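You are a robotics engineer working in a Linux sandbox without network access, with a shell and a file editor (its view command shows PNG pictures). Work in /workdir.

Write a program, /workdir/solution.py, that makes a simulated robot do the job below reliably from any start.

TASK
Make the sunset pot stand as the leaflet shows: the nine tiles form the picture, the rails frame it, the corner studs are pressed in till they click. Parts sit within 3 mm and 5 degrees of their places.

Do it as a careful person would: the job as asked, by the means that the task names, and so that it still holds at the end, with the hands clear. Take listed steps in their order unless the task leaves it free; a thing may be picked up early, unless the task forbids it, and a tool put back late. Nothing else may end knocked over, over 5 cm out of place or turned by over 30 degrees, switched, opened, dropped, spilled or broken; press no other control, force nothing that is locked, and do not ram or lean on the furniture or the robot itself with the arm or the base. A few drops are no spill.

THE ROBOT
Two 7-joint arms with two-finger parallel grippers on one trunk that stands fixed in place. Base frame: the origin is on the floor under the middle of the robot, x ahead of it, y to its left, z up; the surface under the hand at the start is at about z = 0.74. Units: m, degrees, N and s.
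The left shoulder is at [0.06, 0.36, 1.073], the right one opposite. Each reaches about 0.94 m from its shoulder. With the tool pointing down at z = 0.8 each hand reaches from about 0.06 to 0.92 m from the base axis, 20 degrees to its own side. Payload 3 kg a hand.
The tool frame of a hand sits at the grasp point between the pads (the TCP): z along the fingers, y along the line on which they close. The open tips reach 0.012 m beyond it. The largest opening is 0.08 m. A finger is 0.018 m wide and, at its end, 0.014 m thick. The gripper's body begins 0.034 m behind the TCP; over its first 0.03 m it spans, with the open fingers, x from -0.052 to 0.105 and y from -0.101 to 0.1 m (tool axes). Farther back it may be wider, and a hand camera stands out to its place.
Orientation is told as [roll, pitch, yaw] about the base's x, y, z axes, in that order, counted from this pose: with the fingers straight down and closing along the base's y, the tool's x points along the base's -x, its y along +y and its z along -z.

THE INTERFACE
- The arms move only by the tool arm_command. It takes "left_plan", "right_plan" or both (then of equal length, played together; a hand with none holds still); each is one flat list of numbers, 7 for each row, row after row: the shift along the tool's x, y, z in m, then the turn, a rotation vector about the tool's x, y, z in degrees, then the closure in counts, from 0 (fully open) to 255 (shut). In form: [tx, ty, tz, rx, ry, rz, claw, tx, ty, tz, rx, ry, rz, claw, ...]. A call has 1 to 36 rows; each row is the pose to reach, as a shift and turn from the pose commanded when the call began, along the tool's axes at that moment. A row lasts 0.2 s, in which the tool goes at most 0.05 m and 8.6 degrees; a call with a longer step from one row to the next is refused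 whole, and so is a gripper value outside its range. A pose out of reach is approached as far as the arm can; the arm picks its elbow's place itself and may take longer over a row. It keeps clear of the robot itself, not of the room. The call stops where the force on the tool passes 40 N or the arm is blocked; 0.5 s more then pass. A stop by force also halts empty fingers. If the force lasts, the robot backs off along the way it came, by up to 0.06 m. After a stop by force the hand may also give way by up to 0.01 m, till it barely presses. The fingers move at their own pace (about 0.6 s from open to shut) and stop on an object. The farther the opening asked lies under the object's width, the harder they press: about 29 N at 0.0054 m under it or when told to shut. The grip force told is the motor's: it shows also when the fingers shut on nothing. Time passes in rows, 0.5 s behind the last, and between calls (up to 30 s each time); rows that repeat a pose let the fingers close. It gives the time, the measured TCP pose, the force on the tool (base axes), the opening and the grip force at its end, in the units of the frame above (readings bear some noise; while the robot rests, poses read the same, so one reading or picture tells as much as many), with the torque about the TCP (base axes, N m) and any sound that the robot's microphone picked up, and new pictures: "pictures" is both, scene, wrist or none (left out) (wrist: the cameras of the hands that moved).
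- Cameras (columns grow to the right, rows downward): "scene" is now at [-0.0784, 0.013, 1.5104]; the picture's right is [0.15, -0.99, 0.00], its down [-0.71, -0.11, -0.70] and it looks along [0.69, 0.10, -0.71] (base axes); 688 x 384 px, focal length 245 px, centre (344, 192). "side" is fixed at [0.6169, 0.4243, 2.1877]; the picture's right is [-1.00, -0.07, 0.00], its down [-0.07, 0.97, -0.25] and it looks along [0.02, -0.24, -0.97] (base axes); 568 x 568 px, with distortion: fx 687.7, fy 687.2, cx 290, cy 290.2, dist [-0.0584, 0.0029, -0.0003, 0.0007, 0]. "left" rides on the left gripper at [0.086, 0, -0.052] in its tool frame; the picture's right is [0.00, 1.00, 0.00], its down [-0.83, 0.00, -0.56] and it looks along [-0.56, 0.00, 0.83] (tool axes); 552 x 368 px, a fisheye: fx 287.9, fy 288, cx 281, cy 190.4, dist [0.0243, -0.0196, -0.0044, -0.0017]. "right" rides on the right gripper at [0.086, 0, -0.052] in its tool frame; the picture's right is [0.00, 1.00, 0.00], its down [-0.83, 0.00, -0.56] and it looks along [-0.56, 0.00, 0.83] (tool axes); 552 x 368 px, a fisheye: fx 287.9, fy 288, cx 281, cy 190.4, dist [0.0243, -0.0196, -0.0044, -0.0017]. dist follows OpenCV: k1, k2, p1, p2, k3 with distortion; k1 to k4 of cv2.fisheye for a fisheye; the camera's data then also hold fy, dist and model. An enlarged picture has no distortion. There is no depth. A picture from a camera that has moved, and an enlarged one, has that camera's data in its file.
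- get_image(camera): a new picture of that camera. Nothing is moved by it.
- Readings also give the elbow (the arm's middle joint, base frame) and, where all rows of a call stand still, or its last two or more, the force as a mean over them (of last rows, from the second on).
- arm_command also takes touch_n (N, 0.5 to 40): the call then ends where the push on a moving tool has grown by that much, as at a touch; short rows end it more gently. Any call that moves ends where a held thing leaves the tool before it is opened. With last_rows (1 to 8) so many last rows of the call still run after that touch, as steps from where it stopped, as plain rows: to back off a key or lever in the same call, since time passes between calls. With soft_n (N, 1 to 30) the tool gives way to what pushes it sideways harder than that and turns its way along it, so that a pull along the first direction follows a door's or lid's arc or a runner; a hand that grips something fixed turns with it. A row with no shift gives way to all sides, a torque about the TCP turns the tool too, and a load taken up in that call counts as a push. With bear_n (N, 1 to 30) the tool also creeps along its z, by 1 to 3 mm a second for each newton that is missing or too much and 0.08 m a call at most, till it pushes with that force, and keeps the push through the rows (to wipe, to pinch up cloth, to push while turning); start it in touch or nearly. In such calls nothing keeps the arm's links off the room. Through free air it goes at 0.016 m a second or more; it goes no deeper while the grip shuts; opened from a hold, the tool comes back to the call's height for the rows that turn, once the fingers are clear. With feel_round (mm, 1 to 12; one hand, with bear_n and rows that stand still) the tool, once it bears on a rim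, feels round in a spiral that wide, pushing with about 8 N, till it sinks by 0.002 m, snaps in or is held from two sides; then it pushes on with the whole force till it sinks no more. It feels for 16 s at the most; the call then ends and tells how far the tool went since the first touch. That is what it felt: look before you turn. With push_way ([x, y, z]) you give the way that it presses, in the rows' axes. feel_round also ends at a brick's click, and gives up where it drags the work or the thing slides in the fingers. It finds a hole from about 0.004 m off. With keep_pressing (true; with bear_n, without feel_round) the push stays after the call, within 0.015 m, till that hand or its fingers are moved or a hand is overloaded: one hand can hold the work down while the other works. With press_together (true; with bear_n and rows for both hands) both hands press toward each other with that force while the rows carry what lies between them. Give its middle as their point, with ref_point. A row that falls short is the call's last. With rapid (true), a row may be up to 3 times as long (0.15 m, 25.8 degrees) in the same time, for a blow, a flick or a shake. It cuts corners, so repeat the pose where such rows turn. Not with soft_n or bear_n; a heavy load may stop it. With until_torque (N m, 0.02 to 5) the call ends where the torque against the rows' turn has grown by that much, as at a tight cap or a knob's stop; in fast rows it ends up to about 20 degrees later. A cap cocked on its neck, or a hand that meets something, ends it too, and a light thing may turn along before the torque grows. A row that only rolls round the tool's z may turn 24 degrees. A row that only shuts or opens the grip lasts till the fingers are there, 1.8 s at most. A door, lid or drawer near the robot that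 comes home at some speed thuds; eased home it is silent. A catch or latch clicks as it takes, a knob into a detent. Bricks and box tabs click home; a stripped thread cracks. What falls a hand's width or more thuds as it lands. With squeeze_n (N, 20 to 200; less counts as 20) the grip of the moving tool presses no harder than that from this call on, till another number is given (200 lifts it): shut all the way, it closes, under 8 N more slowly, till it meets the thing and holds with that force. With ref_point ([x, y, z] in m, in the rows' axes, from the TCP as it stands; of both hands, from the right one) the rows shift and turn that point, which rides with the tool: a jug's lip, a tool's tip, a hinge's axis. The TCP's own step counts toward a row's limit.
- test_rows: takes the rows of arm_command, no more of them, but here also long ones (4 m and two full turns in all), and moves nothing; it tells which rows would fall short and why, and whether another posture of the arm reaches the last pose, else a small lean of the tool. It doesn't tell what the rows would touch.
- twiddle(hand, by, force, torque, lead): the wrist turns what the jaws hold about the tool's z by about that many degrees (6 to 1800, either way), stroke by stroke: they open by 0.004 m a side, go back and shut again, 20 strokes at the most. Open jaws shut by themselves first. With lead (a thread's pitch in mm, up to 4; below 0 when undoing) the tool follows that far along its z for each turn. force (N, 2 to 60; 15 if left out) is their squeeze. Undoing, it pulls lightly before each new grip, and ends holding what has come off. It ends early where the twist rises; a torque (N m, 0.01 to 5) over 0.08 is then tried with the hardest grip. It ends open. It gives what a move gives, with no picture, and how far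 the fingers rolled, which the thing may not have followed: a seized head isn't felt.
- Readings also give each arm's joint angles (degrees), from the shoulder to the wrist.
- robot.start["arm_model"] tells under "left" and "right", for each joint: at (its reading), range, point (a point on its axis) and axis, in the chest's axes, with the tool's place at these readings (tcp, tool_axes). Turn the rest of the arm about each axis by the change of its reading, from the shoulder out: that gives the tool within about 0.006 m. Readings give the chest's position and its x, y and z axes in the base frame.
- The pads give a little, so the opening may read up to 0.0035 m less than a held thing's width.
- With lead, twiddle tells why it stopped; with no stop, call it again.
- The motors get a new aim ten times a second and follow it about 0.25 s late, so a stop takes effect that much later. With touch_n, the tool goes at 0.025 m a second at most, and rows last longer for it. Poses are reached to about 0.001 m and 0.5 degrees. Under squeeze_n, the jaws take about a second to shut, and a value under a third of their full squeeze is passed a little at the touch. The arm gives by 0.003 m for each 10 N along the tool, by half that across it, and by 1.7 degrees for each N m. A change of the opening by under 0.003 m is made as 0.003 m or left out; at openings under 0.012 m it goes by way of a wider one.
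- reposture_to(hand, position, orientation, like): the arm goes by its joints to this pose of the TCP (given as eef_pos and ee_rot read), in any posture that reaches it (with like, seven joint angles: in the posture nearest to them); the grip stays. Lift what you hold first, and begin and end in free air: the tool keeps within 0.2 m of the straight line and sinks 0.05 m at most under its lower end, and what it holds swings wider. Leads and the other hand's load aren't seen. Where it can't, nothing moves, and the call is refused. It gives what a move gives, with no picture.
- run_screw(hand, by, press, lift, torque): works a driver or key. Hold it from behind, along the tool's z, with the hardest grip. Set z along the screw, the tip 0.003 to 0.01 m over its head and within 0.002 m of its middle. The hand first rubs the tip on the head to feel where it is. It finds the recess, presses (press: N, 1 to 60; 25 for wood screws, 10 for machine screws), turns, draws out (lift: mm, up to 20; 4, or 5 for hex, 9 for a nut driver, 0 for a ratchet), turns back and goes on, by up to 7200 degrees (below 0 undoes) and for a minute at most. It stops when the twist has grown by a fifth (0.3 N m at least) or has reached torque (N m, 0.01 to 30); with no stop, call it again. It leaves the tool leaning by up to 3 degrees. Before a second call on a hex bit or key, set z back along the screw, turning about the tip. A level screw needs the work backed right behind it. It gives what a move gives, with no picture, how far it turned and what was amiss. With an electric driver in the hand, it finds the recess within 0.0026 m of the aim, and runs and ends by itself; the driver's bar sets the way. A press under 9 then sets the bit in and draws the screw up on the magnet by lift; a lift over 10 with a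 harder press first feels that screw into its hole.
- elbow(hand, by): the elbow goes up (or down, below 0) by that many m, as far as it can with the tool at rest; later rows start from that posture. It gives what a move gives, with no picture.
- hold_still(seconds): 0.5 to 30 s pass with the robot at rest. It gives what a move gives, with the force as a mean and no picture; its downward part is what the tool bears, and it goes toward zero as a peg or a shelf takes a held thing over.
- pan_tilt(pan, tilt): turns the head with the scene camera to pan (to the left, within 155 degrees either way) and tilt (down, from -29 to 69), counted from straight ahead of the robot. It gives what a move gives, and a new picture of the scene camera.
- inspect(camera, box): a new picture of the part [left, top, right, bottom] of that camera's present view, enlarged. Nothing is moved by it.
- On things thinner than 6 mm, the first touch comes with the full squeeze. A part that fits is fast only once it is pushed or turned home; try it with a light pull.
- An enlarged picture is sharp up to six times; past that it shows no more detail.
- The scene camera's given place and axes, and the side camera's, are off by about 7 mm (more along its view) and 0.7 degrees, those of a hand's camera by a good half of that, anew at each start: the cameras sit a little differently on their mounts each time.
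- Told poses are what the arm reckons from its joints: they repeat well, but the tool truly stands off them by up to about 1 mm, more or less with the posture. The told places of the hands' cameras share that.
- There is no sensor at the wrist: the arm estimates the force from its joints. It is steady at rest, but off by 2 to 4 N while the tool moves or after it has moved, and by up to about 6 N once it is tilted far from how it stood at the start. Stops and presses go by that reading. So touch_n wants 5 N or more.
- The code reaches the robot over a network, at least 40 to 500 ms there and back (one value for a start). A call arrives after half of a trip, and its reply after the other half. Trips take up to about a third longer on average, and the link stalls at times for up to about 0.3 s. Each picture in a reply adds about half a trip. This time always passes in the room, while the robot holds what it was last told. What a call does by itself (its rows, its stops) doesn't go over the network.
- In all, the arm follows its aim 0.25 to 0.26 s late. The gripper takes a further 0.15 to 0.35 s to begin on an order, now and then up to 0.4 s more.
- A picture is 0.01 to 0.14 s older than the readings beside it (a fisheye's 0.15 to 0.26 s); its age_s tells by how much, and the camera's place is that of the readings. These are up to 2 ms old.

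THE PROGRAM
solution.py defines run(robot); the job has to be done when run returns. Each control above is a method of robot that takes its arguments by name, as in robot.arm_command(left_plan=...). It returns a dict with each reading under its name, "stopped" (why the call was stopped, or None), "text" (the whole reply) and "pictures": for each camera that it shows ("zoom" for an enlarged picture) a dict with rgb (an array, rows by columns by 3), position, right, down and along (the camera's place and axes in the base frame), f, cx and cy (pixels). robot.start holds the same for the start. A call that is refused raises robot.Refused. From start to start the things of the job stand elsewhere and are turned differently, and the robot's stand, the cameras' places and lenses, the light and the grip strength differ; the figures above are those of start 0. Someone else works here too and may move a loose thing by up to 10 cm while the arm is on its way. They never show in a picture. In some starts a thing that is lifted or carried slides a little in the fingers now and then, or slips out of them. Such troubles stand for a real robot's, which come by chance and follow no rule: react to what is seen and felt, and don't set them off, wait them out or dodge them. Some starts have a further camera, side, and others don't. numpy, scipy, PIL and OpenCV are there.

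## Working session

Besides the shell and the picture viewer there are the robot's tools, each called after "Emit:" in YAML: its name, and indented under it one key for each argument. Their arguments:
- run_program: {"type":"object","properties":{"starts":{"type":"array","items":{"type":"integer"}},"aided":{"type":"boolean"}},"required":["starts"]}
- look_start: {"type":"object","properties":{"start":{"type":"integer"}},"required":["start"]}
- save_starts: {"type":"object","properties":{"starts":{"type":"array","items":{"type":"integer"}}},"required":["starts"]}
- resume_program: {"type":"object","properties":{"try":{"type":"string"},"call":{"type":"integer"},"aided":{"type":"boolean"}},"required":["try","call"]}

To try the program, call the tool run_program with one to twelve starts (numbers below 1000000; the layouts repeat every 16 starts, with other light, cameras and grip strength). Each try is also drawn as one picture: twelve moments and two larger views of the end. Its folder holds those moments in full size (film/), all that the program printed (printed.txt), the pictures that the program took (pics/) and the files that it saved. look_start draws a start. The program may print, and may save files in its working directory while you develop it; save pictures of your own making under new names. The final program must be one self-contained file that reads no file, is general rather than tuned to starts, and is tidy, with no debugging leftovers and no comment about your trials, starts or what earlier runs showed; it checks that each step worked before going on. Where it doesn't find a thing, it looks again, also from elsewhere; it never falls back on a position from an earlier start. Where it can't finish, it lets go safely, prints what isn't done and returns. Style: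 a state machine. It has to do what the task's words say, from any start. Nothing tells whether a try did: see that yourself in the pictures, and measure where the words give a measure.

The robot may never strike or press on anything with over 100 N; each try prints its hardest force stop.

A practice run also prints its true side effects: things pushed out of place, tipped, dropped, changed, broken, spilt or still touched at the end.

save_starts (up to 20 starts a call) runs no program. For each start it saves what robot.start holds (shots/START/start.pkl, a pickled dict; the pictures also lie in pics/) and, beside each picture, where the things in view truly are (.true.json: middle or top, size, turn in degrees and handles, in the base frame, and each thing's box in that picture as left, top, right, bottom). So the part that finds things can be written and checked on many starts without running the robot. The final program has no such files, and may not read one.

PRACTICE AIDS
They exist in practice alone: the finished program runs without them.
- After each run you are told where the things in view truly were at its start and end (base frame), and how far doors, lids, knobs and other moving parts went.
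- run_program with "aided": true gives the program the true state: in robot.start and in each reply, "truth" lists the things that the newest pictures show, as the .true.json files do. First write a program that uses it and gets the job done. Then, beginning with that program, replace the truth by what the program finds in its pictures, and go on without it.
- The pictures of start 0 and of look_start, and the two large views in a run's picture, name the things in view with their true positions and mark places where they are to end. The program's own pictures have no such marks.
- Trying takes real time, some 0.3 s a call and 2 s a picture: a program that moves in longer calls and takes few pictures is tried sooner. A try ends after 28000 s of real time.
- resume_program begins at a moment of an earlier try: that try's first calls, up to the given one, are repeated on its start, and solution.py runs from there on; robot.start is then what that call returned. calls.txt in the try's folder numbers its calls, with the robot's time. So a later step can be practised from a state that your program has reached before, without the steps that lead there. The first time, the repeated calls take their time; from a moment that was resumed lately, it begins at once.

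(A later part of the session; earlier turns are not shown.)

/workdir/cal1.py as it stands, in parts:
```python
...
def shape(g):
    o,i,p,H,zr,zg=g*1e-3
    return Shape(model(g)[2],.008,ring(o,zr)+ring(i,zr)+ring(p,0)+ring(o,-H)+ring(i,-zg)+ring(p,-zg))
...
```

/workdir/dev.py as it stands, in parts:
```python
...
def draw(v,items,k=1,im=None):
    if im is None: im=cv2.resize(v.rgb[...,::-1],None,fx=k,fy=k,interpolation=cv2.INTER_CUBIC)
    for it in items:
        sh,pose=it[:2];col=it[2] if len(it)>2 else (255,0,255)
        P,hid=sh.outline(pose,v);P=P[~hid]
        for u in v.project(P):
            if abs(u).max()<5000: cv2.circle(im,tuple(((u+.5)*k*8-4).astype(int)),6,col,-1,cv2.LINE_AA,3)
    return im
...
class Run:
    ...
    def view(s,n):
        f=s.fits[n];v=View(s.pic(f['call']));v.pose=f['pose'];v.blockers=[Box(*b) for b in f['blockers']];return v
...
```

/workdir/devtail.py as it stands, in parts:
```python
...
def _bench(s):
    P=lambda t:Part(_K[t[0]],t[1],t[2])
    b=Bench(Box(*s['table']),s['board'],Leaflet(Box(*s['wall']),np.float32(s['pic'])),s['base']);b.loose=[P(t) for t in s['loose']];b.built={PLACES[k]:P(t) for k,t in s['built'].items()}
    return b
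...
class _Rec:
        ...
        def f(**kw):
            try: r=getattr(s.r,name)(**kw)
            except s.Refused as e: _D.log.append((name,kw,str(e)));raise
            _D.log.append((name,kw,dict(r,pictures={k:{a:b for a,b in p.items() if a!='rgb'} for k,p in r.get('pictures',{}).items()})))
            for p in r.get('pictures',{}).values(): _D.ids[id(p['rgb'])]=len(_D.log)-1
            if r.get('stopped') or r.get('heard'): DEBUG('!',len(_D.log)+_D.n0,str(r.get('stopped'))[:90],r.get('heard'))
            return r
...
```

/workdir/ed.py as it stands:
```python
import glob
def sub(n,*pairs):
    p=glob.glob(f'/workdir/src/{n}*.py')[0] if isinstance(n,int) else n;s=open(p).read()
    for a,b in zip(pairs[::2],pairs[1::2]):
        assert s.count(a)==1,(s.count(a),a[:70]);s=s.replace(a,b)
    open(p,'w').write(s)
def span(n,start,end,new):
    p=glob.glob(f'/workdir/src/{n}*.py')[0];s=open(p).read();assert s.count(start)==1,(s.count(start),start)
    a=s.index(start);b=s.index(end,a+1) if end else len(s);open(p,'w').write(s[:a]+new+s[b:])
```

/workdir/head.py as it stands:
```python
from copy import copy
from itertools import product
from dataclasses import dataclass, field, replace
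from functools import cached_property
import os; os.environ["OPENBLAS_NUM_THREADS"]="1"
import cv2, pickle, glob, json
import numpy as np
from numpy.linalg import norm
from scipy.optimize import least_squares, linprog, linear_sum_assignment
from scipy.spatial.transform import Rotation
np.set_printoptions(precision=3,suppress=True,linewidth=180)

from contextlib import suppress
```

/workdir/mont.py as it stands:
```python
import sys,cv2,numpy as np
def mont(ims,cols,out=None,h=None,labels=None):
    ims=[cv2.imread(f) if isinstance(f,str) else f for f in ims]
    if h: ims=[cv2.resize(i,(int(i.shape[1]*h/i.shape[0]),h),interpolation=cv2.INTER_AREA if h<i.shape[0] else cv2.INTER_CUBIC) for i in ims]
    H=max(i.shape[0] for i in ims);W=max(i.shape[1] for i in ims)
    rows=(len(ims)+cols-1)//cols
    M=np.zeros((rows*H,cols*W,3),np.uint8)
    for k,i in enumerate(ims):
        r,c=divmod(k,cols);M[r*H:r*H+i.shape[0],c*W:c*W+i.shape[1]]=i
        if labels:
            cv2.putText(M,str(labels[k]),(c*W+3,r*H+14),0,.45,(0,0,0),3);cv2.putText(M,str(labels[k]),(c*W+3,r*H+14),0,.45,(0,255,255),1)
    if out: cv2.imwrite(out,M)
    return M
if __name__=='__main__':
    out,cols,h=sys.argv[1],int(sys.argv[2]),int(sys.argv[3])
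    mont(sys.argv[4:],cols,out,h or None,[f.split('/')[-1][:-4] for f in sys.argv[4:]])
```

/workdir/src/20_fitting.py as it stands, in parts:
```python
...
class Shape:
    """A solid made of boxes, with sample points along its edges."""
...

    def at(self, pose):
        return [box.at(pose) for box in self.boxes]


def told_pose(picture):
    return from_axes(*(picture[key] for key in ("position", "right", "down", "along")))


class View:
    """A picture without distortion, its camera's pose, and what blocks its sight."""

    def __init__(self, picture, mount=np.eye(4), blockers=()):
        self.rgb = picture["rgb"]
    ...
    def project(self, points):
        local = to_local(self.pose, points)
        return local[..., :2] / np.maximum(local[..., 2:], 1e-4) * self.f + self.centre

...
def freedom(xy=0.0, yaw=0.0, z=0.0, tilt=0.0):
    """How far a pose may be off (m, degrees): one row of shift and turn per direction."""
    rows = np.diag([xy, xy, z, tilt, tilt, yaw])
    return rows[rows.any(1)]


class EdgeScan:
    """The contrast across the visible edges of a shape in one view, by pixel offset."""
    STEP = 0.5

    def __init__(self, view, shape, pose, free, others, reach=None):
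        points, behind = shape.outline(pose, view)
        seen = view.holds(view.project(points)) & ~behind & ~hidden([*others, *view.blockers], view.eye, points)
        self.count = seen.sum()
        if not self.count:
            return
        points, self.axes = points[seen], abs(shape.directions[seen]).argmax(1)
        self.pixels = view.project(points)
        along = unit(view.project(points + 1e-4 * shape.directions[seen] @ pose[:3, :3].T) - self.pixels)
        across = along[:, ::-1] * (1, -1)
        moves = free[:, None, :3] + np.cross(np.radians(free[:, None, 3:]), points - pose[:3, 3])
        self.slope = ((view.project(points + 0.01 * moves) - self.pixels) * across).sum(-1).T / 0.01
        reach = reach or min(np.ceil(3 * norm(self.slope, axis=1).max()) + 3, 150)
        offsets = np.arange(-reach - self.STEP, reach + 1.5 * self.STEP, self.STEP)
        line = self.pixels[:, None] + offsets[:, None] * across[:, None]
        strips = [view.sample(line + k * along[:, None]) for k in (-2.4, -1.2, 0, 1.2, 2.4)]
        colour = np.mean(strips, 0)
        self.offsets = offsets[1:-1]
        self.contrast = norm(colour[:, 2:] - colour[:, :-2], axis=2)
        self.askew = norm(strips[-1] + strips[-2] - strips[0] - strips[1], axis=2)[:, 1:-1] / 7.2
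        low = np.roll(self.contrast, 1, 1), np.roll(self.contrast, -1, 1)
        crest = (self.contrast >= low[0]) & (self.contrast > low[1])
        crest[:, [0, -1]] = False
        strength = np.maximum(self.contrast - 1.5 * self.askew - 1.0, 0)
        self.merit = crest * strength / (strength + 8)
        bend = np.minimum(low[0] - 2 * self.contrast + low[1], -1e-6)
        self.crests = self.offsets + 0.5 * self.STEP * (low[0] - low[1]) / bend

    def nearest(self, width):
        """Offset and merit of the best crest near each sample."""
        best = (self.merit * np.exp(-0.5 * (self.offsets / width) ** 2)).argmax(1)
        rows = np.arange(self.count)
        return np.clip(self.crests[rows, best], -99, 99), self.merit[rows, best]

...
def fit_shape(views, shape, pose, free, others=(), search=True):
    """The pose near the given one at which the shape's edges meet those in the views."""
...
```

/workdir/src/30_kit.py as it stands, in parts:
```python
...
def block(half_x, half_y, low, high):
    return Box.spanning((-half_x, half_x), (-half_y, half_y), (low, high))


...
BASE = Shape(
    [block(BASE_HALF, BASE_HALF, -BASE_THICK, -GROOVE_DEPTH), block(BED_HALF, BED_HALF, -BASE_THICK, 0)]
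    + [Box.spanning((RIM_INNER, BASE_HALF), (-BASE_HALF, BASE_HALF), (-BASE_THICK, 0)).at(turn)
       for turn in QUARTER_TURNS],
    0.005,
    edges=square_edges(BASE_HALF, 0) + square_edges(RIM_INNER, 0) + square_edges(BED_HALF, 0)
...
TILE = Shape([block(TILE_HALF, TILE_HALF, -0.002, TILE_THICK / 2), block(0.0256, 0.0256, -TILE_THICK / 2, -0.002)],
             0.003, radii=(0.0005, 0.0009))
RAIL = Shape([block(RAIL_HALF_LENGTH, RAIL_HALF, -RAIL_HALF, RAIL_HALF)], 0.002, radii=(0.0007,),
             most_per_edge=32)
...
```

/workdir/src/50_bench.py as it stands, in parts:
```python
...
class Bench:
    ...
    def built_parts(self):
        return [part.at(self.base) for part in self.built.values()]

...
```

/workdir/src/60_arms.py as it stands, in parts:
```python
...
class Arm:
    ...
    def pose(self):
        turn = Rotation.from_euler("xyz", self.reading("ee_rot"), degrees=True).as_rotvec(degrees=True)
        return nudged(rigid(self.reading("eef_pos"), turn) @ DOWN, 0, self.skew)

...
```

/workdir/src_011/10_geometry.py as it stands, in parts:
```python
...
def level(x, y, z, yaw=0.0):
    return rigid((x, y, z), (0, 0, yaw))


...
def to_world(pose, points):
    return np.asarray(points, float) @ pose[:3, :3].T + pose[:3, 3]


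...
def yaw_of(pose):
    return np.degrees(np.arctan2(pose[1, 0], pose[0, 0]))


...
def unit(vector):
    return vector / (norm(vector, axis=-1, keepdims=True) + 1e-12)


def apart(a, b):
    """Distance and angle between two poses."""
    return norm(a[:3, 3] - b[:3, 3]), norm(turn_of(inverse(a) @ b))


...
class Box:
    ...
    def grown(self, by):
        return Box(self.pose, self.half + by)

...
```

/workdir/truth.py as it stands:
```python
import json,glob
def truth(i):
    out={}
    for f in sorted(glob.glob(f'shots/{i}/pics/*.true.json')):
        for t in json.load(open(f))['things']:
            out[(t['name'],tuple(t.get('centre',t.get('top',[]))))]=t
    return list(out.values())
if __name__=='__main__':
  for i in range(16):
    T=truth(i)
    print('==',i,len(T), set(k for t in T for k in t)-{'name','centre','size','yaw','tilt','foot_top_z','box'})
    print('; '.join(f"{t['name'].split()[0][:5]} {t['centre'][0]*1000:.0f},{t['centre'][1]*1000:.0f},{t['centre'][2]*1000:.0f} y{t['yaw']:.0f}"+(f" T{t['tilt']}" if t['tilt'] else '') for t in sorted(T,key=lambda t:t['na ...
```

View /workdir/v/m.png

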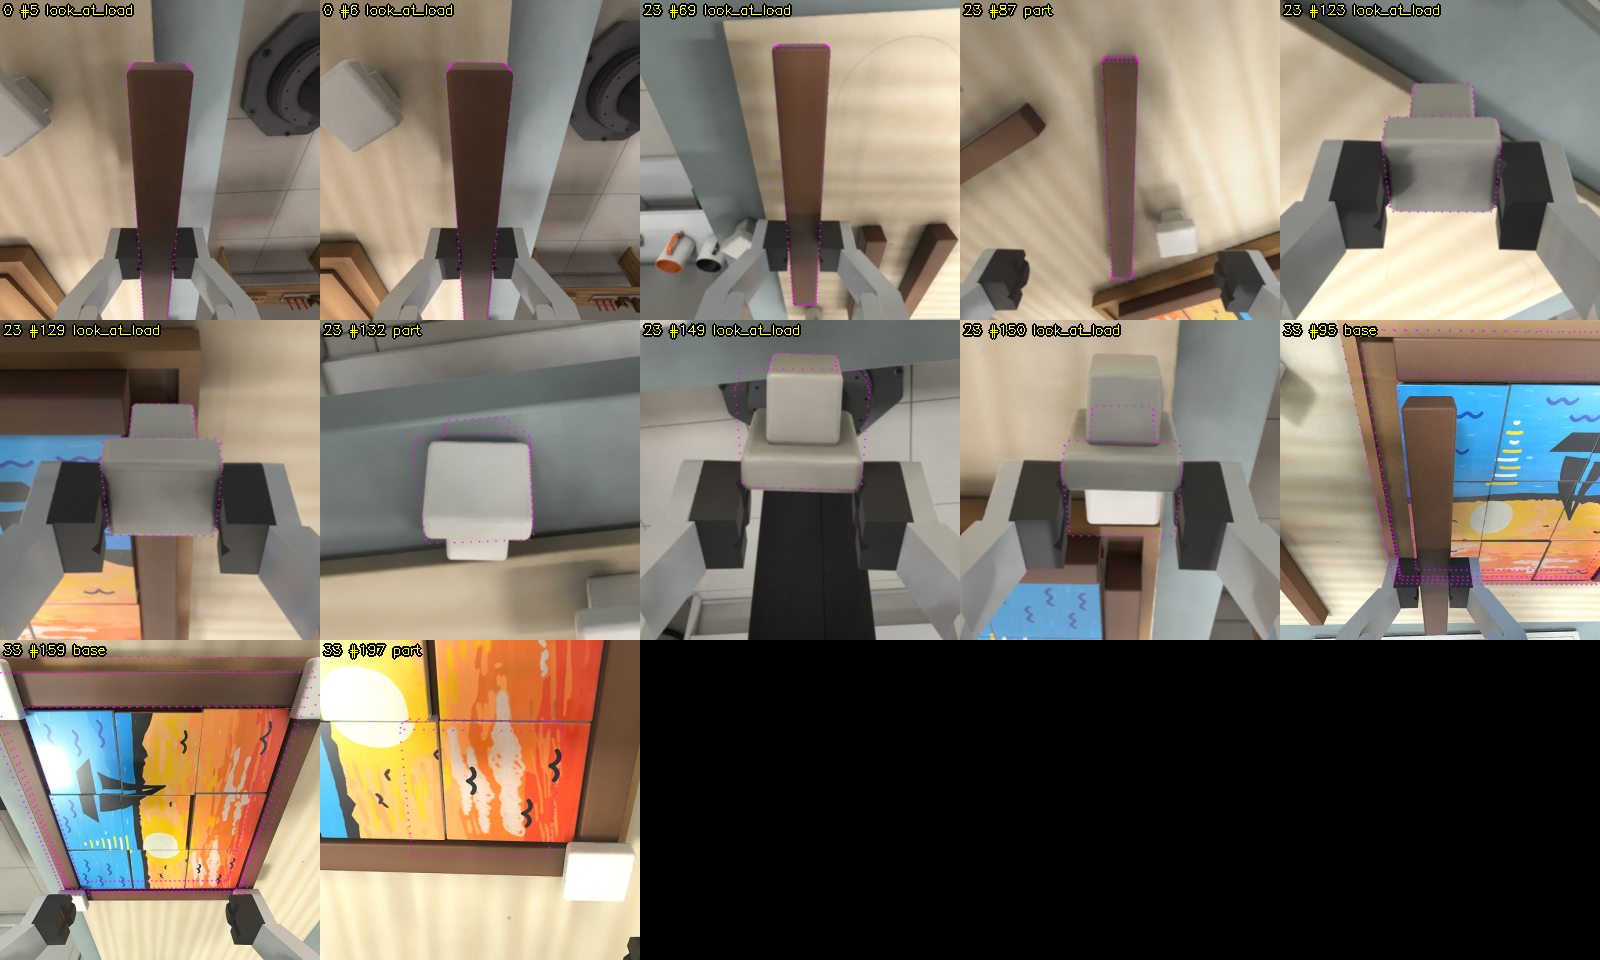

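```bash
cd /workdir && cat > /tmp/a.py <<'E'
import sys;sys.path.insert(0,'/workdir')
from dev import *
ims=[]
for s,n in (('012_start0',5),('012_start23',69),('012_start23',87),('012_start23',123)):
    r=Run(s);f=r.fits[n];v=r.view(n);sh=globals()[f['shape']]
    sc=EdgeScan(v,sh,f['fit'],freedom(.001,1),(),8)
    o,m=sc.nearest(4)
    print(s,n,'f',v.f,'px/mm',v.f/norm(f['fit'][:3,3]-v.eye)/1000)
    for ax in (0,1,2):
        k=sc.axes==ax
        print(ax,' '.join(f"{a:.1f}/{b:.1f}" for a,b in zip(o[k],m[k])))
    ims.append(draw(v,[(sh,f['fit'])],1.4))
mont(ims,2,'v/m.png')
E
python3 /tmp/a.py
```

```text
012_start0 5 f 335.3 px/mm 3.2382293439834626
0 0.0/0.8 0.1/0.8 0.0/0.8 0.0/0.8 0.1/0.8 -0.1/0.9 0.0/0.9 -0.1/0.9 -0.0/0.9 0.0/0.9 0.0/0.9 0.0/0.9 -0.9/0.6 -0.6/0.5 -0.0/0.9 0.0/0.9 -0.1/0.9 -0.1/0.9 -0.0/0.9 -0.2/0.9 -0.0/0.9 -0.2/0.9 -0.1/0.9 -0.1/0.9 0.1/0.9 0.0/0.9 0.1/0.9 0.1/0.9 0.0/0.9 0.0/0.9 -0.0/0.9 -0.1/0.9 -0.1/0.9 -0.1/0.9 -0.1/0.9 -0.2/0.8 0.8/0.5 -1.4/0.3 -0.0/0.9 -0.0/0.9 0.0/0.9 -0.0/0.9 -0.1/0.9 -0.0/0.9 0.0/0.8 0.2/0.8 0.1/0.8 -0.1/0.5
1 1.4/0.7 1.5/0.8 1.5/0.8 1.2/0.3 1.3/0.3 1.4/0.4 1.5/0.6 1.0/0.5
2 0.1/0.7 0.0/0.7 0.1/0.7 0.0/0.6 0.1/0.6 0.6/0.6 0.6/0.7 0.7/0.8 -0.0/0.7 -0.1/0.7 -0.1/0.7 -0.0/0.8 -0.0/0.8 -0.2/0.8 -0.1/0.8 -0.2/0.8 -0.9/0.9
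012_start23 69 f 345.1 px/mm 3.1921496911059366
0 0.1/0.7 0.1/0.8 0.3/0.8 0.2/0.8 0.1/0.8 0.3/0.8 0.1/0.8 0.2/0.8 0.3/0.9 0.1/0.9 0.1/0.8 0.1/0.8 0.1/0.8 0.1/0.8 0.3/0.9 0.1/0.9 -0.0/0.9 -0.1/0.9 -0.2/0.9 -0.1/0.9 -0.1/0.8 -0.3/0.9 -0.3/0.9 -0.1/0.9 -0.2/0.9 -0.1/0.8 -0.3/0.9 -0.1/0.9 -0.3/0.9 -0.2/0.9 -0.2/0.9 -0.3/0.9 -0.2/0.9 -0.2/0.9 -0.1/0.8 -0.1/0.8 -0.1/0.8 -0.2/0.8 -0.1/0.8 -0.0/0.8 -0.1/0.9 -0.1/0.9 0.0/0.9 -0.0/0.9 0.1/0.9 0.1/0.9
1 3.5/0.4 0.6/0.6 1.1/0.7 6.2/0.4 0.5/0.3 0.7/0.6 0.7/0.7 0.4/0.2 -0.7/0.8 -1.3/0.8 -1.3/0.8 -1.2/0.8 -1.2/0.8 -1.1/0.8 -1.2/0.8 -1.0/0.7 -3.0/0.3 -2.9/0.7 -2.9/0.7 -2.8/0.7 -2.8/0.7 -2.7/0.7 -2.7/0.7 -2.6/0.6
2 0.4/0.8 0.3/0.6 -0.9/0.8 -0.0/0.8 -0.1/0.8 -0.0/0.8 -0.1/0.8 -0.1/0.8 -0.1/0.8 -0.2/0.9 -0.3/0.8 -0.5/0.8 -0.4/0.8 -0.3/0.8 -0.3/0.8 -0.1/0.8 0.0/0.8 0.1/0.8 0.2/0.8 0.4/0.7
012_start23 87 f 414.2 px/mm 2.6463425359956116
0 0.4/0.7 0.4/0.6 0.4/0.6 0.1/0.5 -0.1/0.5 0.2/0.6 0.3/0.5 -0.1/0.5 -0.0/0.6 -0.3/0.5 -0.1/0.6 -0.1/0.6 0.2/0.6 0.1/0.6 0.1/0.5 -0.1/0.5 -0.4/0.5 -0.1/0.5 -0.7/0.5 -0.2/0.5 -0.1/0.5 -0.3/0.5 0.0/0.6 0.3/0.3 -0.1/0.2 -0.1/0.5 -0.4/0.5 0.2/0.7 0.3/0.8 0.5/0.8 0.4/0.8 0.8/0.6 0.0/0.8 -0.0/0.8 -0.0/0.8 -0.1/0.8 0.0/0.8 0.0/0.8 0.1/0.8 -0.1/0.8 -0.1/0.8 -0.3/0.8 -0.1/0.8 -0.2/0.8 -0.1/0.8 -0.1/0.8 -0.2/0.8 -0.2/0.8 0.0/0.8 0.1/0.7 0.3/0.6 0.1/0.7 0.0/0.7 0.1/0.7 -0.2/0.7 -0.0/0.7 -0.0/0.7 -0.3/0.7 -0.3/0.7 -0.3/0.8 -0.1/0.8 -0.1/0.8 -0.2/0.6 -99.0/0.0
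1 -3.9/0.6 2.3/0.6 2.2/0.6 2.2/0.5 2.1/0.6 2.1/0.6 2.1/0.6 -4.1/0.6 -99.0/0.0 3.3/0.7 3.2/0.6 3.2/0.7 3.1/0.7 3.1/0.7 3.1/0.6 -2.8/0.1 -4.7/0.2 3.4/0.6 3.4/0.5 3.4/0.5 3.4/0.4 -5.6/0.5 -0.3/0.3 -1.7/0.5
2 -0.0/0.6 0.0/0.6 0.0/0.6 0.1/0.7 0.1/0.7 0.2/0.7 0.2/0.8 0.3/0.7 -0.0/0.7 -0.1/0.7 -0.1/0.7 -0.1/0.7 -0.1/0.8 -0.1/0.8 -0.2/0.8 -0.2/0.8 -0.4/0.8 -0.0/0.7 0.4/0.6 0.8/0.6 0.3/0.6 0.2/0.3 -99.0/0.0
012_start23 123 f 728.8 px/mm 6.582915139781275
0 2.1/0.5 -0.2/0.7 -0.1/0.8 -0.2/0.5 -0.2/0.5 -0.2/0.5 -0.0/0.5 0.1/0.5 0.2/0.4 0.3/0.4 0.3/0.7 0.4/0.7 1.8/0.4 -0.1/0.8 -0.2/0.8 -0.3/0.8 -0.3/0.8 -0.3/0.8 -0.1/0.8 -0.0/0.8 -0.0/0.8 -0.1/0.8 -0.1/0.8 -0.1/0.8 99.0/0.0 0.9/0.2 0.5/0.6 0.4/0.7 0.4/0.7 0.4/0.8 0.3/0.8 -0.0/0.8
1 -1.7/0.1 -0.5/0.8 -99.0/0.0 4.6/0.1 -4.9/0.4 1.4/0.7 2.5/0.7 -0.2/0.2 -2.5/0.6
2 -1.1/0.6 0.2/0.8 0.2/0.8 -0.7/0.7 1.3/0.5 -0.1/0.8 -0.1/0.8 -0.3/0.5 0.0/0.3 0.2/0.7 0.4/0.8 0.3/0.8 0.2/0.8 0.3/0.8 -0.2/0.6 -1.0/0.7 0.2/0.6 0.1/0.7 0.0/0.8 -0.0/0.8
```

View /workdir/v/m.png

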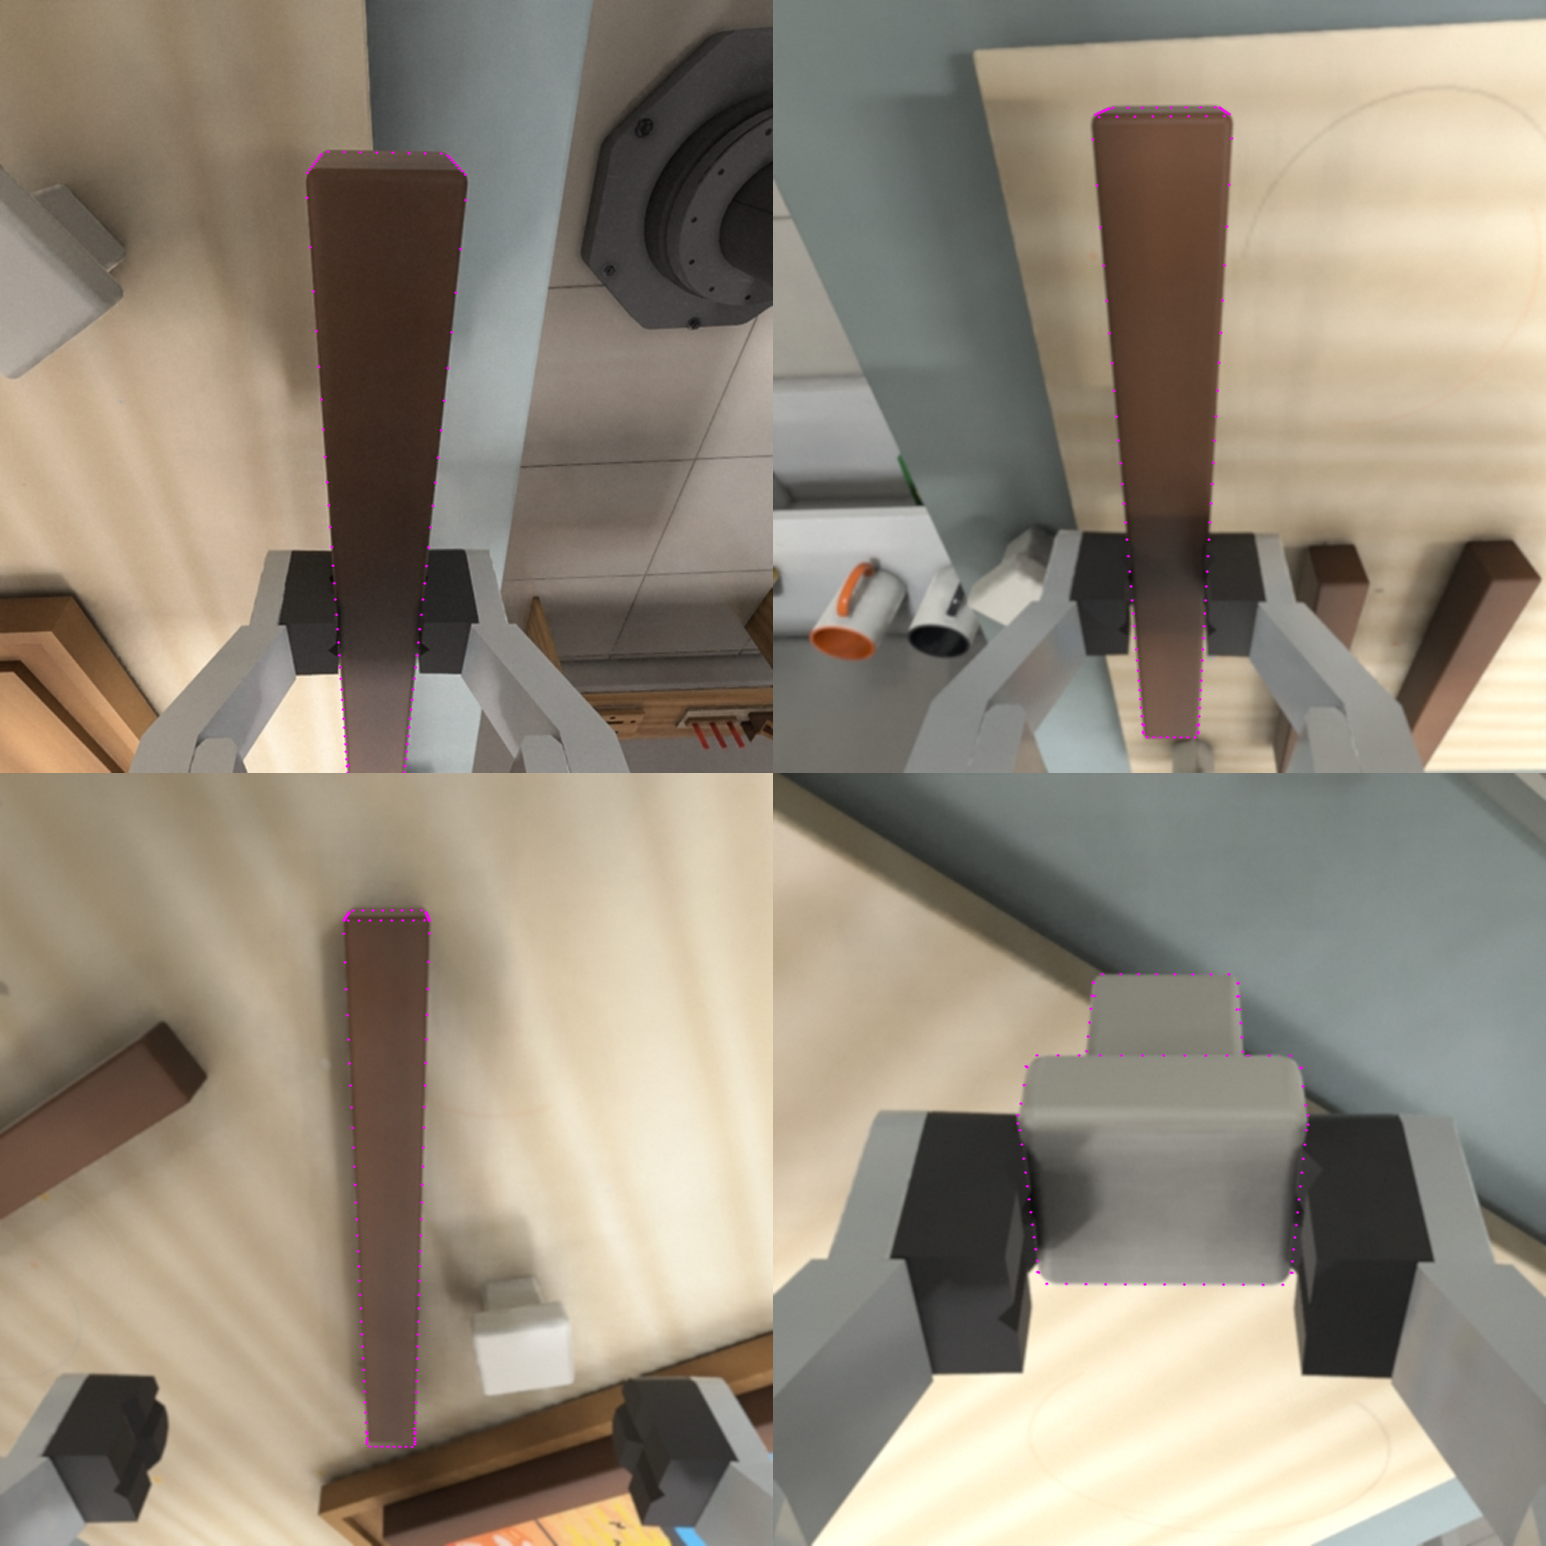

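```bash
cd /workdir && cat > /tmp/a.py <<'E'
import sys;sys.path.insert(0,'/workdir')
from dev import *
V=[]
for s in ('012_start0','012_start23','012_start20','012_start33'):
    r=Run(s)
    for n,f in enumerate(r.fits):
        if f['shape']=='RAIL' and f['tag'] in('part','look_at_load') and f['share']>.6: V.append((s,n,f,r.view(n)))
print(len(V))
free=np.diag([.002,.002,.002,2,2,2])
for L,w,rad in [(.0785,.008,.0007),(.078,.008,.0007),(.0775,.008,.0007),(.079,.008,.0007),(.0785,.008,.0012),(.0785,.008,.0016),(.078,.008,.0012),(.0785,.0081,.0012),(.0785,.0079,.0007),(.0785,.0082,.0016)]:
    sh=Shape([block(L,w,-w,w)],.002,radii=(rad,),most_per_edge=32)
    R=[]
    for s,n,f,v in V:
        F=fit_shape([v],sh,f['fit'],free,search=False);F=fit_shape([v],sh,F.pose,free,search=False)
        R.append((F.share,F.weakest,F.merit,(F.pose-f['fit'])[2,3]*1000*(1 if f['tag']=='part' else -1)))
    print(L,w,rad,np.mean(R,0))
E
python3 /tmp/a.py
```

```text
75
0.0785 0.008 0.0007 [0.898 0.656 0.71  0.001]
0.078 0.008 0.0007 [0.889 0.648 0.701 0.161]
0.0775 0.008 0.0007 [0.876 0.619 0.69  0.313]
0.079 0.008 0.0007 [ 0.896  0.699  0.708 -0.202]
0.0785 0.008 0.0012 [0.954 0.9   0.759 0.459]
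0.0785 0.008 0.0016 [0.966 0.92  0.769 0.795]
0.078 0.008 0.0012 [0.936 0.871 0.746 0.579]
0.0785 0.0081 0.0012 [ 0.952  0.894  0.757 -0.363]
0.0785 0.0079 0.0007 [0.904 0.699 0.714 0.814]
0.0785 0.0082 0.0016 [ 0.953  0.917  0.757 -0.781]
```

```bash
cd /workdir && cat > /tmp/a.py <<'E'
import sys;sys.path.insert(0,'/workdir')
from dev import *
V={'RAIL':[],'STUD':[],'TILE':[]}
for s in ('012_start0','012_start23','012_start20','012_start33'):
    r=Run(s)
    for n,f in enumerate(r.fits):
        if f['shape'] in V and f['tag'] in('part','look_at_load') and f['share']>.6 and (s!='012_start33' or n<140): V[f['shape']].append((s,n,f,r.view(n)))
free=np.diag([.002,.002,.002,2,2,2])
def ev(k,sh,*lab):
    R=[]
    for s,n,f,v in V[k][::2 if k=='TILE' else 1]:
        F=fit_shape([v],sh,f['fit'],free,search=False);F=fit_shape([v],sh,F.pose,free,search=False)
        R.append((F.share,F.weakest,F.merit,(F.pose-f['fit'])[2,3]*1000*(1 if f['tag']=='part' else -1)))
    print(k,lab,np.mean(R,0))
for L,w,rad in [(78.5,8,1.4),(78.5,8,1.5),(78.5,8,1.7),(78.5,8,2),(78.75,8,1.5),(79,8,1.5)]:
    ev('RAIL',Shape([block(L/1e3,w/1e3,-w/1e3,w/1e3)],.002,radii=(rad/1e3,),most_per_edge=32),L,w,rad)
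b=[13,9,8,25.5,2,1.1]
def stud(p):
    c,t,s,h,r1,r2=np.array(p)/1e3
    return Shape([block(c,c,h/2-t,h/2),block(s,s,-h/2,h/2-t)],.002,radii=(r1,r2))
ev('STUD',stud(b),*b)
for i,d in enumerate((.2,.5,.2,.5,.5,.4)):
    for e in (-d,d):
        p=list(b);p[i]+=e;ev('STUD',stud(p),*p)
b=[26,25.6,2,.5,.9]
def tile(p):
    h,c,z,r1,r2=np.array(p)/1e3
    return Shape([block(h,h,-z,.005),block(c,c,-.005,-z)],.003,radii=(r1,r2))
ev('TILE',tile(b),*b)
for i,d in enumerate((.2,.3,.5,.4,.5)):
    for e in (-d,d):
        p=list(b);p[i]+=e;ev('TILE',tile(p),*p)
E
python3 /tmp/a.py
```

```text
RAIL (78.5, 8, 1.4) [0.968 0.931 0.772 0.567]
RAIL (78.5, 8, 1.5) [0.969 0.928 0.772 0.662]
RAIL (78.5, 8, 1.7) [0.966 0.913 0.77  0.874]
RAIL (78.5, 8, 2) [0.932 0.758 0.744 1.125]
RAIL (78.75, 8, 1.5) [0.968 0.924 0.772 0.595]
RAIL (79, 8, 1.5) [0.963 0.92  0.767 0.498]
STUD (13, 9, 8, 25.5, 2, 1.1) [ 0.814  0.632  0.589 -0.028]
STUD (12.8, 9, 8, 25.5, 2, 1.1) [0.799 0.617 0.574 0.766]
STUD (13.2, 9, 8, 25.5, 2, 1.1) [ 0.768  0.615  0.561 -0.78 ]
STUD (13, 8.5, 8, 25.5, 2, 1.1) [0.819 0.639 0.584 0.034]
STUD (13, 9.5, 8, 25.5, 2, 1.1) [ 0.803  0.652  0.579 -0.078]
STUD (13, 9, 7.8, 25.5, 2, 1.1) [0.753 0.6   0.543 0.187]
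STUD (13, 9, 8.2, 25.5, 2, 1.1) [ 0.766  0.67   0.553 -0.302]
STUD (13, 9, 8, 25.0, 2, 1.1) [0.787 0.658 0.57  0.414]
STUD (13, 9, 8, 26.0, 2, 1.1) [ 0.797  0.624  0.572 -0.568]
STUD (13, 9, 8, 25.5, 1.5, 1.1) [ 0.8    0.632  0.578 -0.619]
STUD (13, 9, 8, 25.5, 2.5, 1.1) [0.806 0.606 0.584 0.481]
STUD (13, 9, 8, 25.5, 2, 0.7000000000000001) [ 0.82   0.618  0.589 -0.218]
STUD (13, 9, 8, 25.5, 2, 1.5) [0.804 0.646 0.583 0.154]
TILE (26, 25.6, 2, 0.5, 0.9) [0.939 0.897 0.76  0.009]
TILE (25.8, 25.6, 2, 0.5, 0.9) [0.918 0.895 0.739 0.575]
TILE (26.2, 25.6, 2, 0.5, 0.9) [ 0.821  0.795  0.669 -0.604]
TILE (26, 25.3, 2, 0.5, 0.9) [0.773 0.743 0.626 0.03 ]
TILE (26, 25.900000000000002, 2, 0.5, 0.9) [ 0.916  0.9    0.739 -0.08 ]
TILE (26, 25.6, 1.5, 0.5, 0.9) [0.931 0.887 0.75  0.075]
TILE (26, 25.6, 2.5, 0.5, 0.9) [ 0.741  0.688  0.581 -0.001]
TILE (26, 25.6, 2, 0.09999999999999998, 0.9) [ 0.804  0.774  0.643 -0.33 ]
TILE (26, 25.6, 2, 0.9, 0.9) [0.943 0.909 0.758 0.36 ]
TILE (26, 25.6, 2, 0.5, 0.4) [ 0.945  0.901  0.765 -0.051]
TILE (26, 25.6, 2, 0.5, 1.4) [0.778 0.741 0.632 0.009]
```

```bash
cd /workdir
python3 - <<'E'
from ed import *
sub(30,'0.002, radii=(0.0007,),','0.002, radii=(0.0015,),')
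sub(20,'''        along = unit(view.project(points + 1e-4 * shape.directions[seen] @ pose[:3, :3].T) - self.pixels)
        across = along[:, ::-1] * (1, -1)
''','''        grain = np.maximum(self.FINEST * view.f / norm(points - view.eye, axis=1, keepdims=True), 1)
        along = grain * unit(view.project(points + 1e-4 * shape.directions[seen] @ pose[:3, :3].T) - self.pixels)
        across = along[:, ::-1] * (1, -1)
''','''- self.pixels) * across).sum(-1).T / 0.01''','''- self.pixels) * across / grain ** 2).sum(-1).T / 0.01''',
'''in one view, by pixel offset."""
    STEP = 0.5
''','''in one view, by offset."""
    FINEST = 0.0003   # offsets count in pixels or, where those are finer, in this length
    STEP = 0.5
''')
E
cat > /tmp/a.py <<'E'
import sys;sys.path.insert(0,'/workdir')
from dev import *
V={'RAIL':[],'STUD':[],'TILE':[]}
for s in ('012_start0','012_start23','012_start20','012_start33'):
    r=Run(s)
    for n,f in enumerate(r.fits):
        if f['shape'] in V and f['tag'] in('part','look_at_load') and f['share']>.6 and (s!='012_start33' or n<140): V[f['shape']].append((s,n,f,r.view(n)))
free=np.diag([.002,.002,.002,2,2,2])
def ev(k,sh,*lab):
    R=[]
    for s,n,f,v in V[k][::2 if k=='TILE' else 1]:
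        F=fit_shape([v],sh,f['fit'],free,search=False)
        R.append((F.share,F.weakest,F.merit,(F.pose-f['fit'])[2,3]*1000*(1 if f['tag']=='part' else -1)))
    R=np.array(R)
    print(k,lab,np.mean(R,0),np.sort(R[:,0])[:3],np.sort(R[:,1])[:4])
ev('RAIL',RAIL)
b=[13,9,8,25.5,2,1.1]
def stud(p):
    c,t,s,h,r1,r2=np.array(p)/1e3
    return Shape([block(c,c,h/2-t,h/2),block(s,s,-h/2,h/2-t)],.002,radii=(r1,r2))
for p in (b,[13,9,8,26,2,1.5],[13,9,8,26,2.5,1.5],[13,10,8,26,2,1.5],[13,10,8,26,2.5,1.5],[13,8,8,26,2,1.5],[13,9,8,25,2,1.5],[13,9,8,25,2,1],[13,9,8,25,1.5,.7]): ev('STUD',stud(p),*p)
b=[26,25.6,2,.5,.9]
def tile(p):
    h,c,z,r1,r2=np.array(p)/1e3
    return Shape([block(h,h,-z,.005),block(c,c,-.005,-z)],.003,radii=(r1,r2))
for p in (b,[26,25.6,2,.8,.4],[26,25.5,2,.8,.3],[26,25.6,2,1.,.3]): ev('TILE',tile(p),*p)
E
python3 /tmp/a.py; grep -l stud shots/0/pics/*.true.json | head -1 | xargs python3 -c "
import json,sys
d=json.load(open(sys.argv[1]))
for t in (d if isinstance(d,list) else d.get('things',d)): print(t)" | grep -E "stud|rail|sun" | head -8
```

```text
RAIL () [0.973 0.934 0.791 0.655] [0.831 0.877 0.889] [0.5   0.562 0.625 0.688]
STUD (13, 9, 8, 25.5, 2, 1.1) [ 0.929  0.835  0.726 -0.097] [0.826 0.839 0.852] [0.556 0.556 0.6   0.636]
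STUD (13, 9, 8, 26, 2, 1.5) [ 0.919  0.816  0.721 -0.434] [0.816 0.849 0.852] [0.5   0.556 0.556 0.556]
STUD (13, 9, 8, 26, 2.5, 1.5) [0.924 0.84  0.723 0.156] [0.86  0.86  0.862] [0.636 0.667 0.667 0.667]
STUD (13, 10, 8, 26, 2, 1.5) [ 0.903  0.789  0.707 -0.56 ] [0.797 0.818 0.831] [0.375 0.556 0.556 0.571]
STUD (13, 10, 8, 26, 2.5, 1.5) [0.927 0.853 0.725 0.006] [0.822 0.864 0.865] [0.6   0.667 0.7   0.75 ]
STUD (13, 8, 8, 26, 2, 1.5) [ 0.906  0.828  0.708 -0.282] [0.781 0.787 0.802] [0.5   0.556 0.556 0.636]
STUD (13, 9, 8, 25, 2, 1.5) [0.914 0.868 0.719 0.546] [0.849 0.849 0.855] [0.692 0.714 0.727 0.727]
STUD (13, 9, 8, 25, 2, 1) [0.925 0.859 0.726 0.343] [0.851 0.852 0.86 ] [0.556 0.667 0.667 0.667]
STUD (13, 9, 8, 25, 1.5, 0.7) [ 0.922  0.838  0.723 -0.291] [0.816 0.837 0.837] [0.556 0.556 0.667 0.7  ]
TILE (26, 25.6, 2, 0.5, 0.9) [0.955 0.909 0.8   0.013] [0.804 0.821 0.837] [0.684 0.737 0.737 0.765]
TILE (26, 25.6, 2, 0.8, 0.4) [0.97  0.923 0.813 0.196] [0.845 0.9   0.907] [0.737 0.765 0.789 0.789]
TILE (26, 25.5, 2, 0.8, 0.3) [0.97  0.921 0.813 0.219] [0.829 0.891 0.891] [0.737 0.765 0.788 0.789]
TILE (26, 25.6, 2, 1.0, 0.3) [0.971 0.932 0.81  0.368] [0.841 0.848 0.895] [0.776 0.789 0.789 0.809]
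{'name': 'sun tile', 'centre': [0.682, 0.237, 0.755], 'size': [0.052, 0.052, 0.01], 'yaw': 103.0, 'tilt': 0, 'foot_top_z': [0.75, 0.76], 'box': [223, 201, 266, 235]}
{'name': 'frame rail', 'centre': [0.583, -0.104, 0.758], 'size': [0.157, 0.016, 0.016], 'yaw': 87.0, 'tilt': 0, 'foot_top_z': [0.75, 0.766], 'box': [20, 156, 87, 177]}
{'name': 'frame rail', 'centre': [0.773, -0.135, 0.758], 'size': [0.157, 0.016, 0.016], 'yaw': 28.0, 'tilt': 0, 'foot_top_z': [0.75, 0.766], 'box': [47, 217, 105, 274]}
{'name': 'frame rail', 'centre': [0.795, -0.214, 0.758], 'size': [0.157, 0.016, 0.016], 'yaw': 0.0, 'tilt': 0, 'foot_top_z': [0.75, 0.766], 'box': [37, 221, 73, 276]}
{'name': 'frame rail', 'centre': [0.795, -0.266, 0.758], 'size': [0.157, 0.016, 0.016], 'yaw': 0.0, 'tilt': 0, 'foot_top_z': [0.75, 0.766], 'box': [23, 219, 60, 274]}
{'name': 'corner stud', 'centre': [0.599, -0.319, 0.763], 'size': [0.026, 0.026, 0.026], 'yaw': 96.0, 'tilt': 0, 'foot_top_z': [0.75, 0.775], 'box': [-15, 172, -1, 187]}
{'name': 'corner stud', 'centre': [0.789, -0.392, 0.751], 'size': [0.026, 0.026, 0.026], 'yaw': 173.0, 'tilt': 72, 'foot_top_z': [0.735, 0.768], 'box': [7, 233, 20, 247]}
{'name': 'corner stud', 'centre': [0.735, -0.347, 0.763], 'size': [0.026, 0.026, 0.026], 'yaw': 97.0, 'tilt': 0, 'foot_top_z': [0.75, 0.775], 'box': [3, 220, 17, 236]}
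```

```bash
cd /workdir && python3 - <<'E'
from ed import *
sub(30,'radii=(0.0005, 0.0009)','radii=(0.0008, 0.0004)')
sub(20,'''    def at(self, pose):
        return [box.at(pose) for box in self.boxes]
''','''    def at(self, pose):
        return [box.at(pose) for box in self.boxes]

    def joined(self, other, pose):
        """This shape with another fixed to it at this pose, of which every third sample counts."""
        whole, turn = copy(self), pose[:3, :3].T
        whole.boxes = self.boxes + other.at(pose)
        whole.points = np.vstack([self.points, to_world(pose, other.points[::3])])
        whole.directions = np.vstack([self.directions, other.directions[::3] @ turn])
        whole.bevels = np.vstack([self.bevels, other.bevels[::3] @ turn])
        return whole
''')
E
cat > tbase.py <<'E'
from dev import *
import sys,time
rng=np.random.default_rng(1)
for s in sys.argv[1:]:
    r=Run(s);K=np.array(sorted(r.states))
    for n,f in enumerate(r.fits):
        if f['tag']!='base':continue
        b=_bench(r.states[K[K<=f['call']][-1]]);v=r.view(n)
        if s.endswith('33') and n>135: b=_bench(r.states[504]);f['prior']=b.base
        if len(b.built)<8 and n%3: continue
        sh=BASE
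        for pl,p in b.built.items(): sh=sh.joined(p.kind.shape,p.pose)
        cov=[x.grown(.001) for p in b.loose for x in p.boxes];cov2=cov+[x.grown(.001) for p in b.built_parts() for x in p.boxes]
        t=time.time();F=fit_shape([v],sh,f['prior'],freedom(.003,1.2,.0005),cov);t=time.time()-t
        G=fit_shape([v],BASE,F.pose,freedom(.0005,.2,.0003),cov2,search=False)
        sp=[apart(fit_shape([v],sh,f['prior']@level(*rng.normal(size=2)*.003,0,rng.normal()),freedom(.003,1.2,.0005),cov).pose,F.pose)[0]*1000 for _ in range(2)]
        W=fit_shape([v],sh,f['prior']@level(.026*(n%2),.026*(1-n%2),0,0),freedom(.003,1.2,.0005),cov)
        P=lambda p:np.r_[p[:3,3]*1000,yaw_of(p)].round(1)
        print(n,r.log[f['call']][1]['camera'][0],len(b.built),'old',P(f['fit']),'new',P(F.pose),f"{F.share:.2f} {F.weakest:.2f} {F.count}",'ref',P(G.pose)-P(F.pose),f"{G.share:.2f}",'sp',np.round(sp,1),f"wrong {W.share:.2f} {W.weakest:.2f}")
E
python3 tbase.py 012_start33 | sed -E 's/ +/ /g'
```

```text
Traceback (most recent call last):
  File "/workdir/tbase.py", line 8, in <module>
    b=_bench(r.states[K[K<=f['call']][-1]]);v=r.view(n)
      ^^^^^^
NameError: name '_bench' is not defined. Did you mean: 'Bench'?
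```

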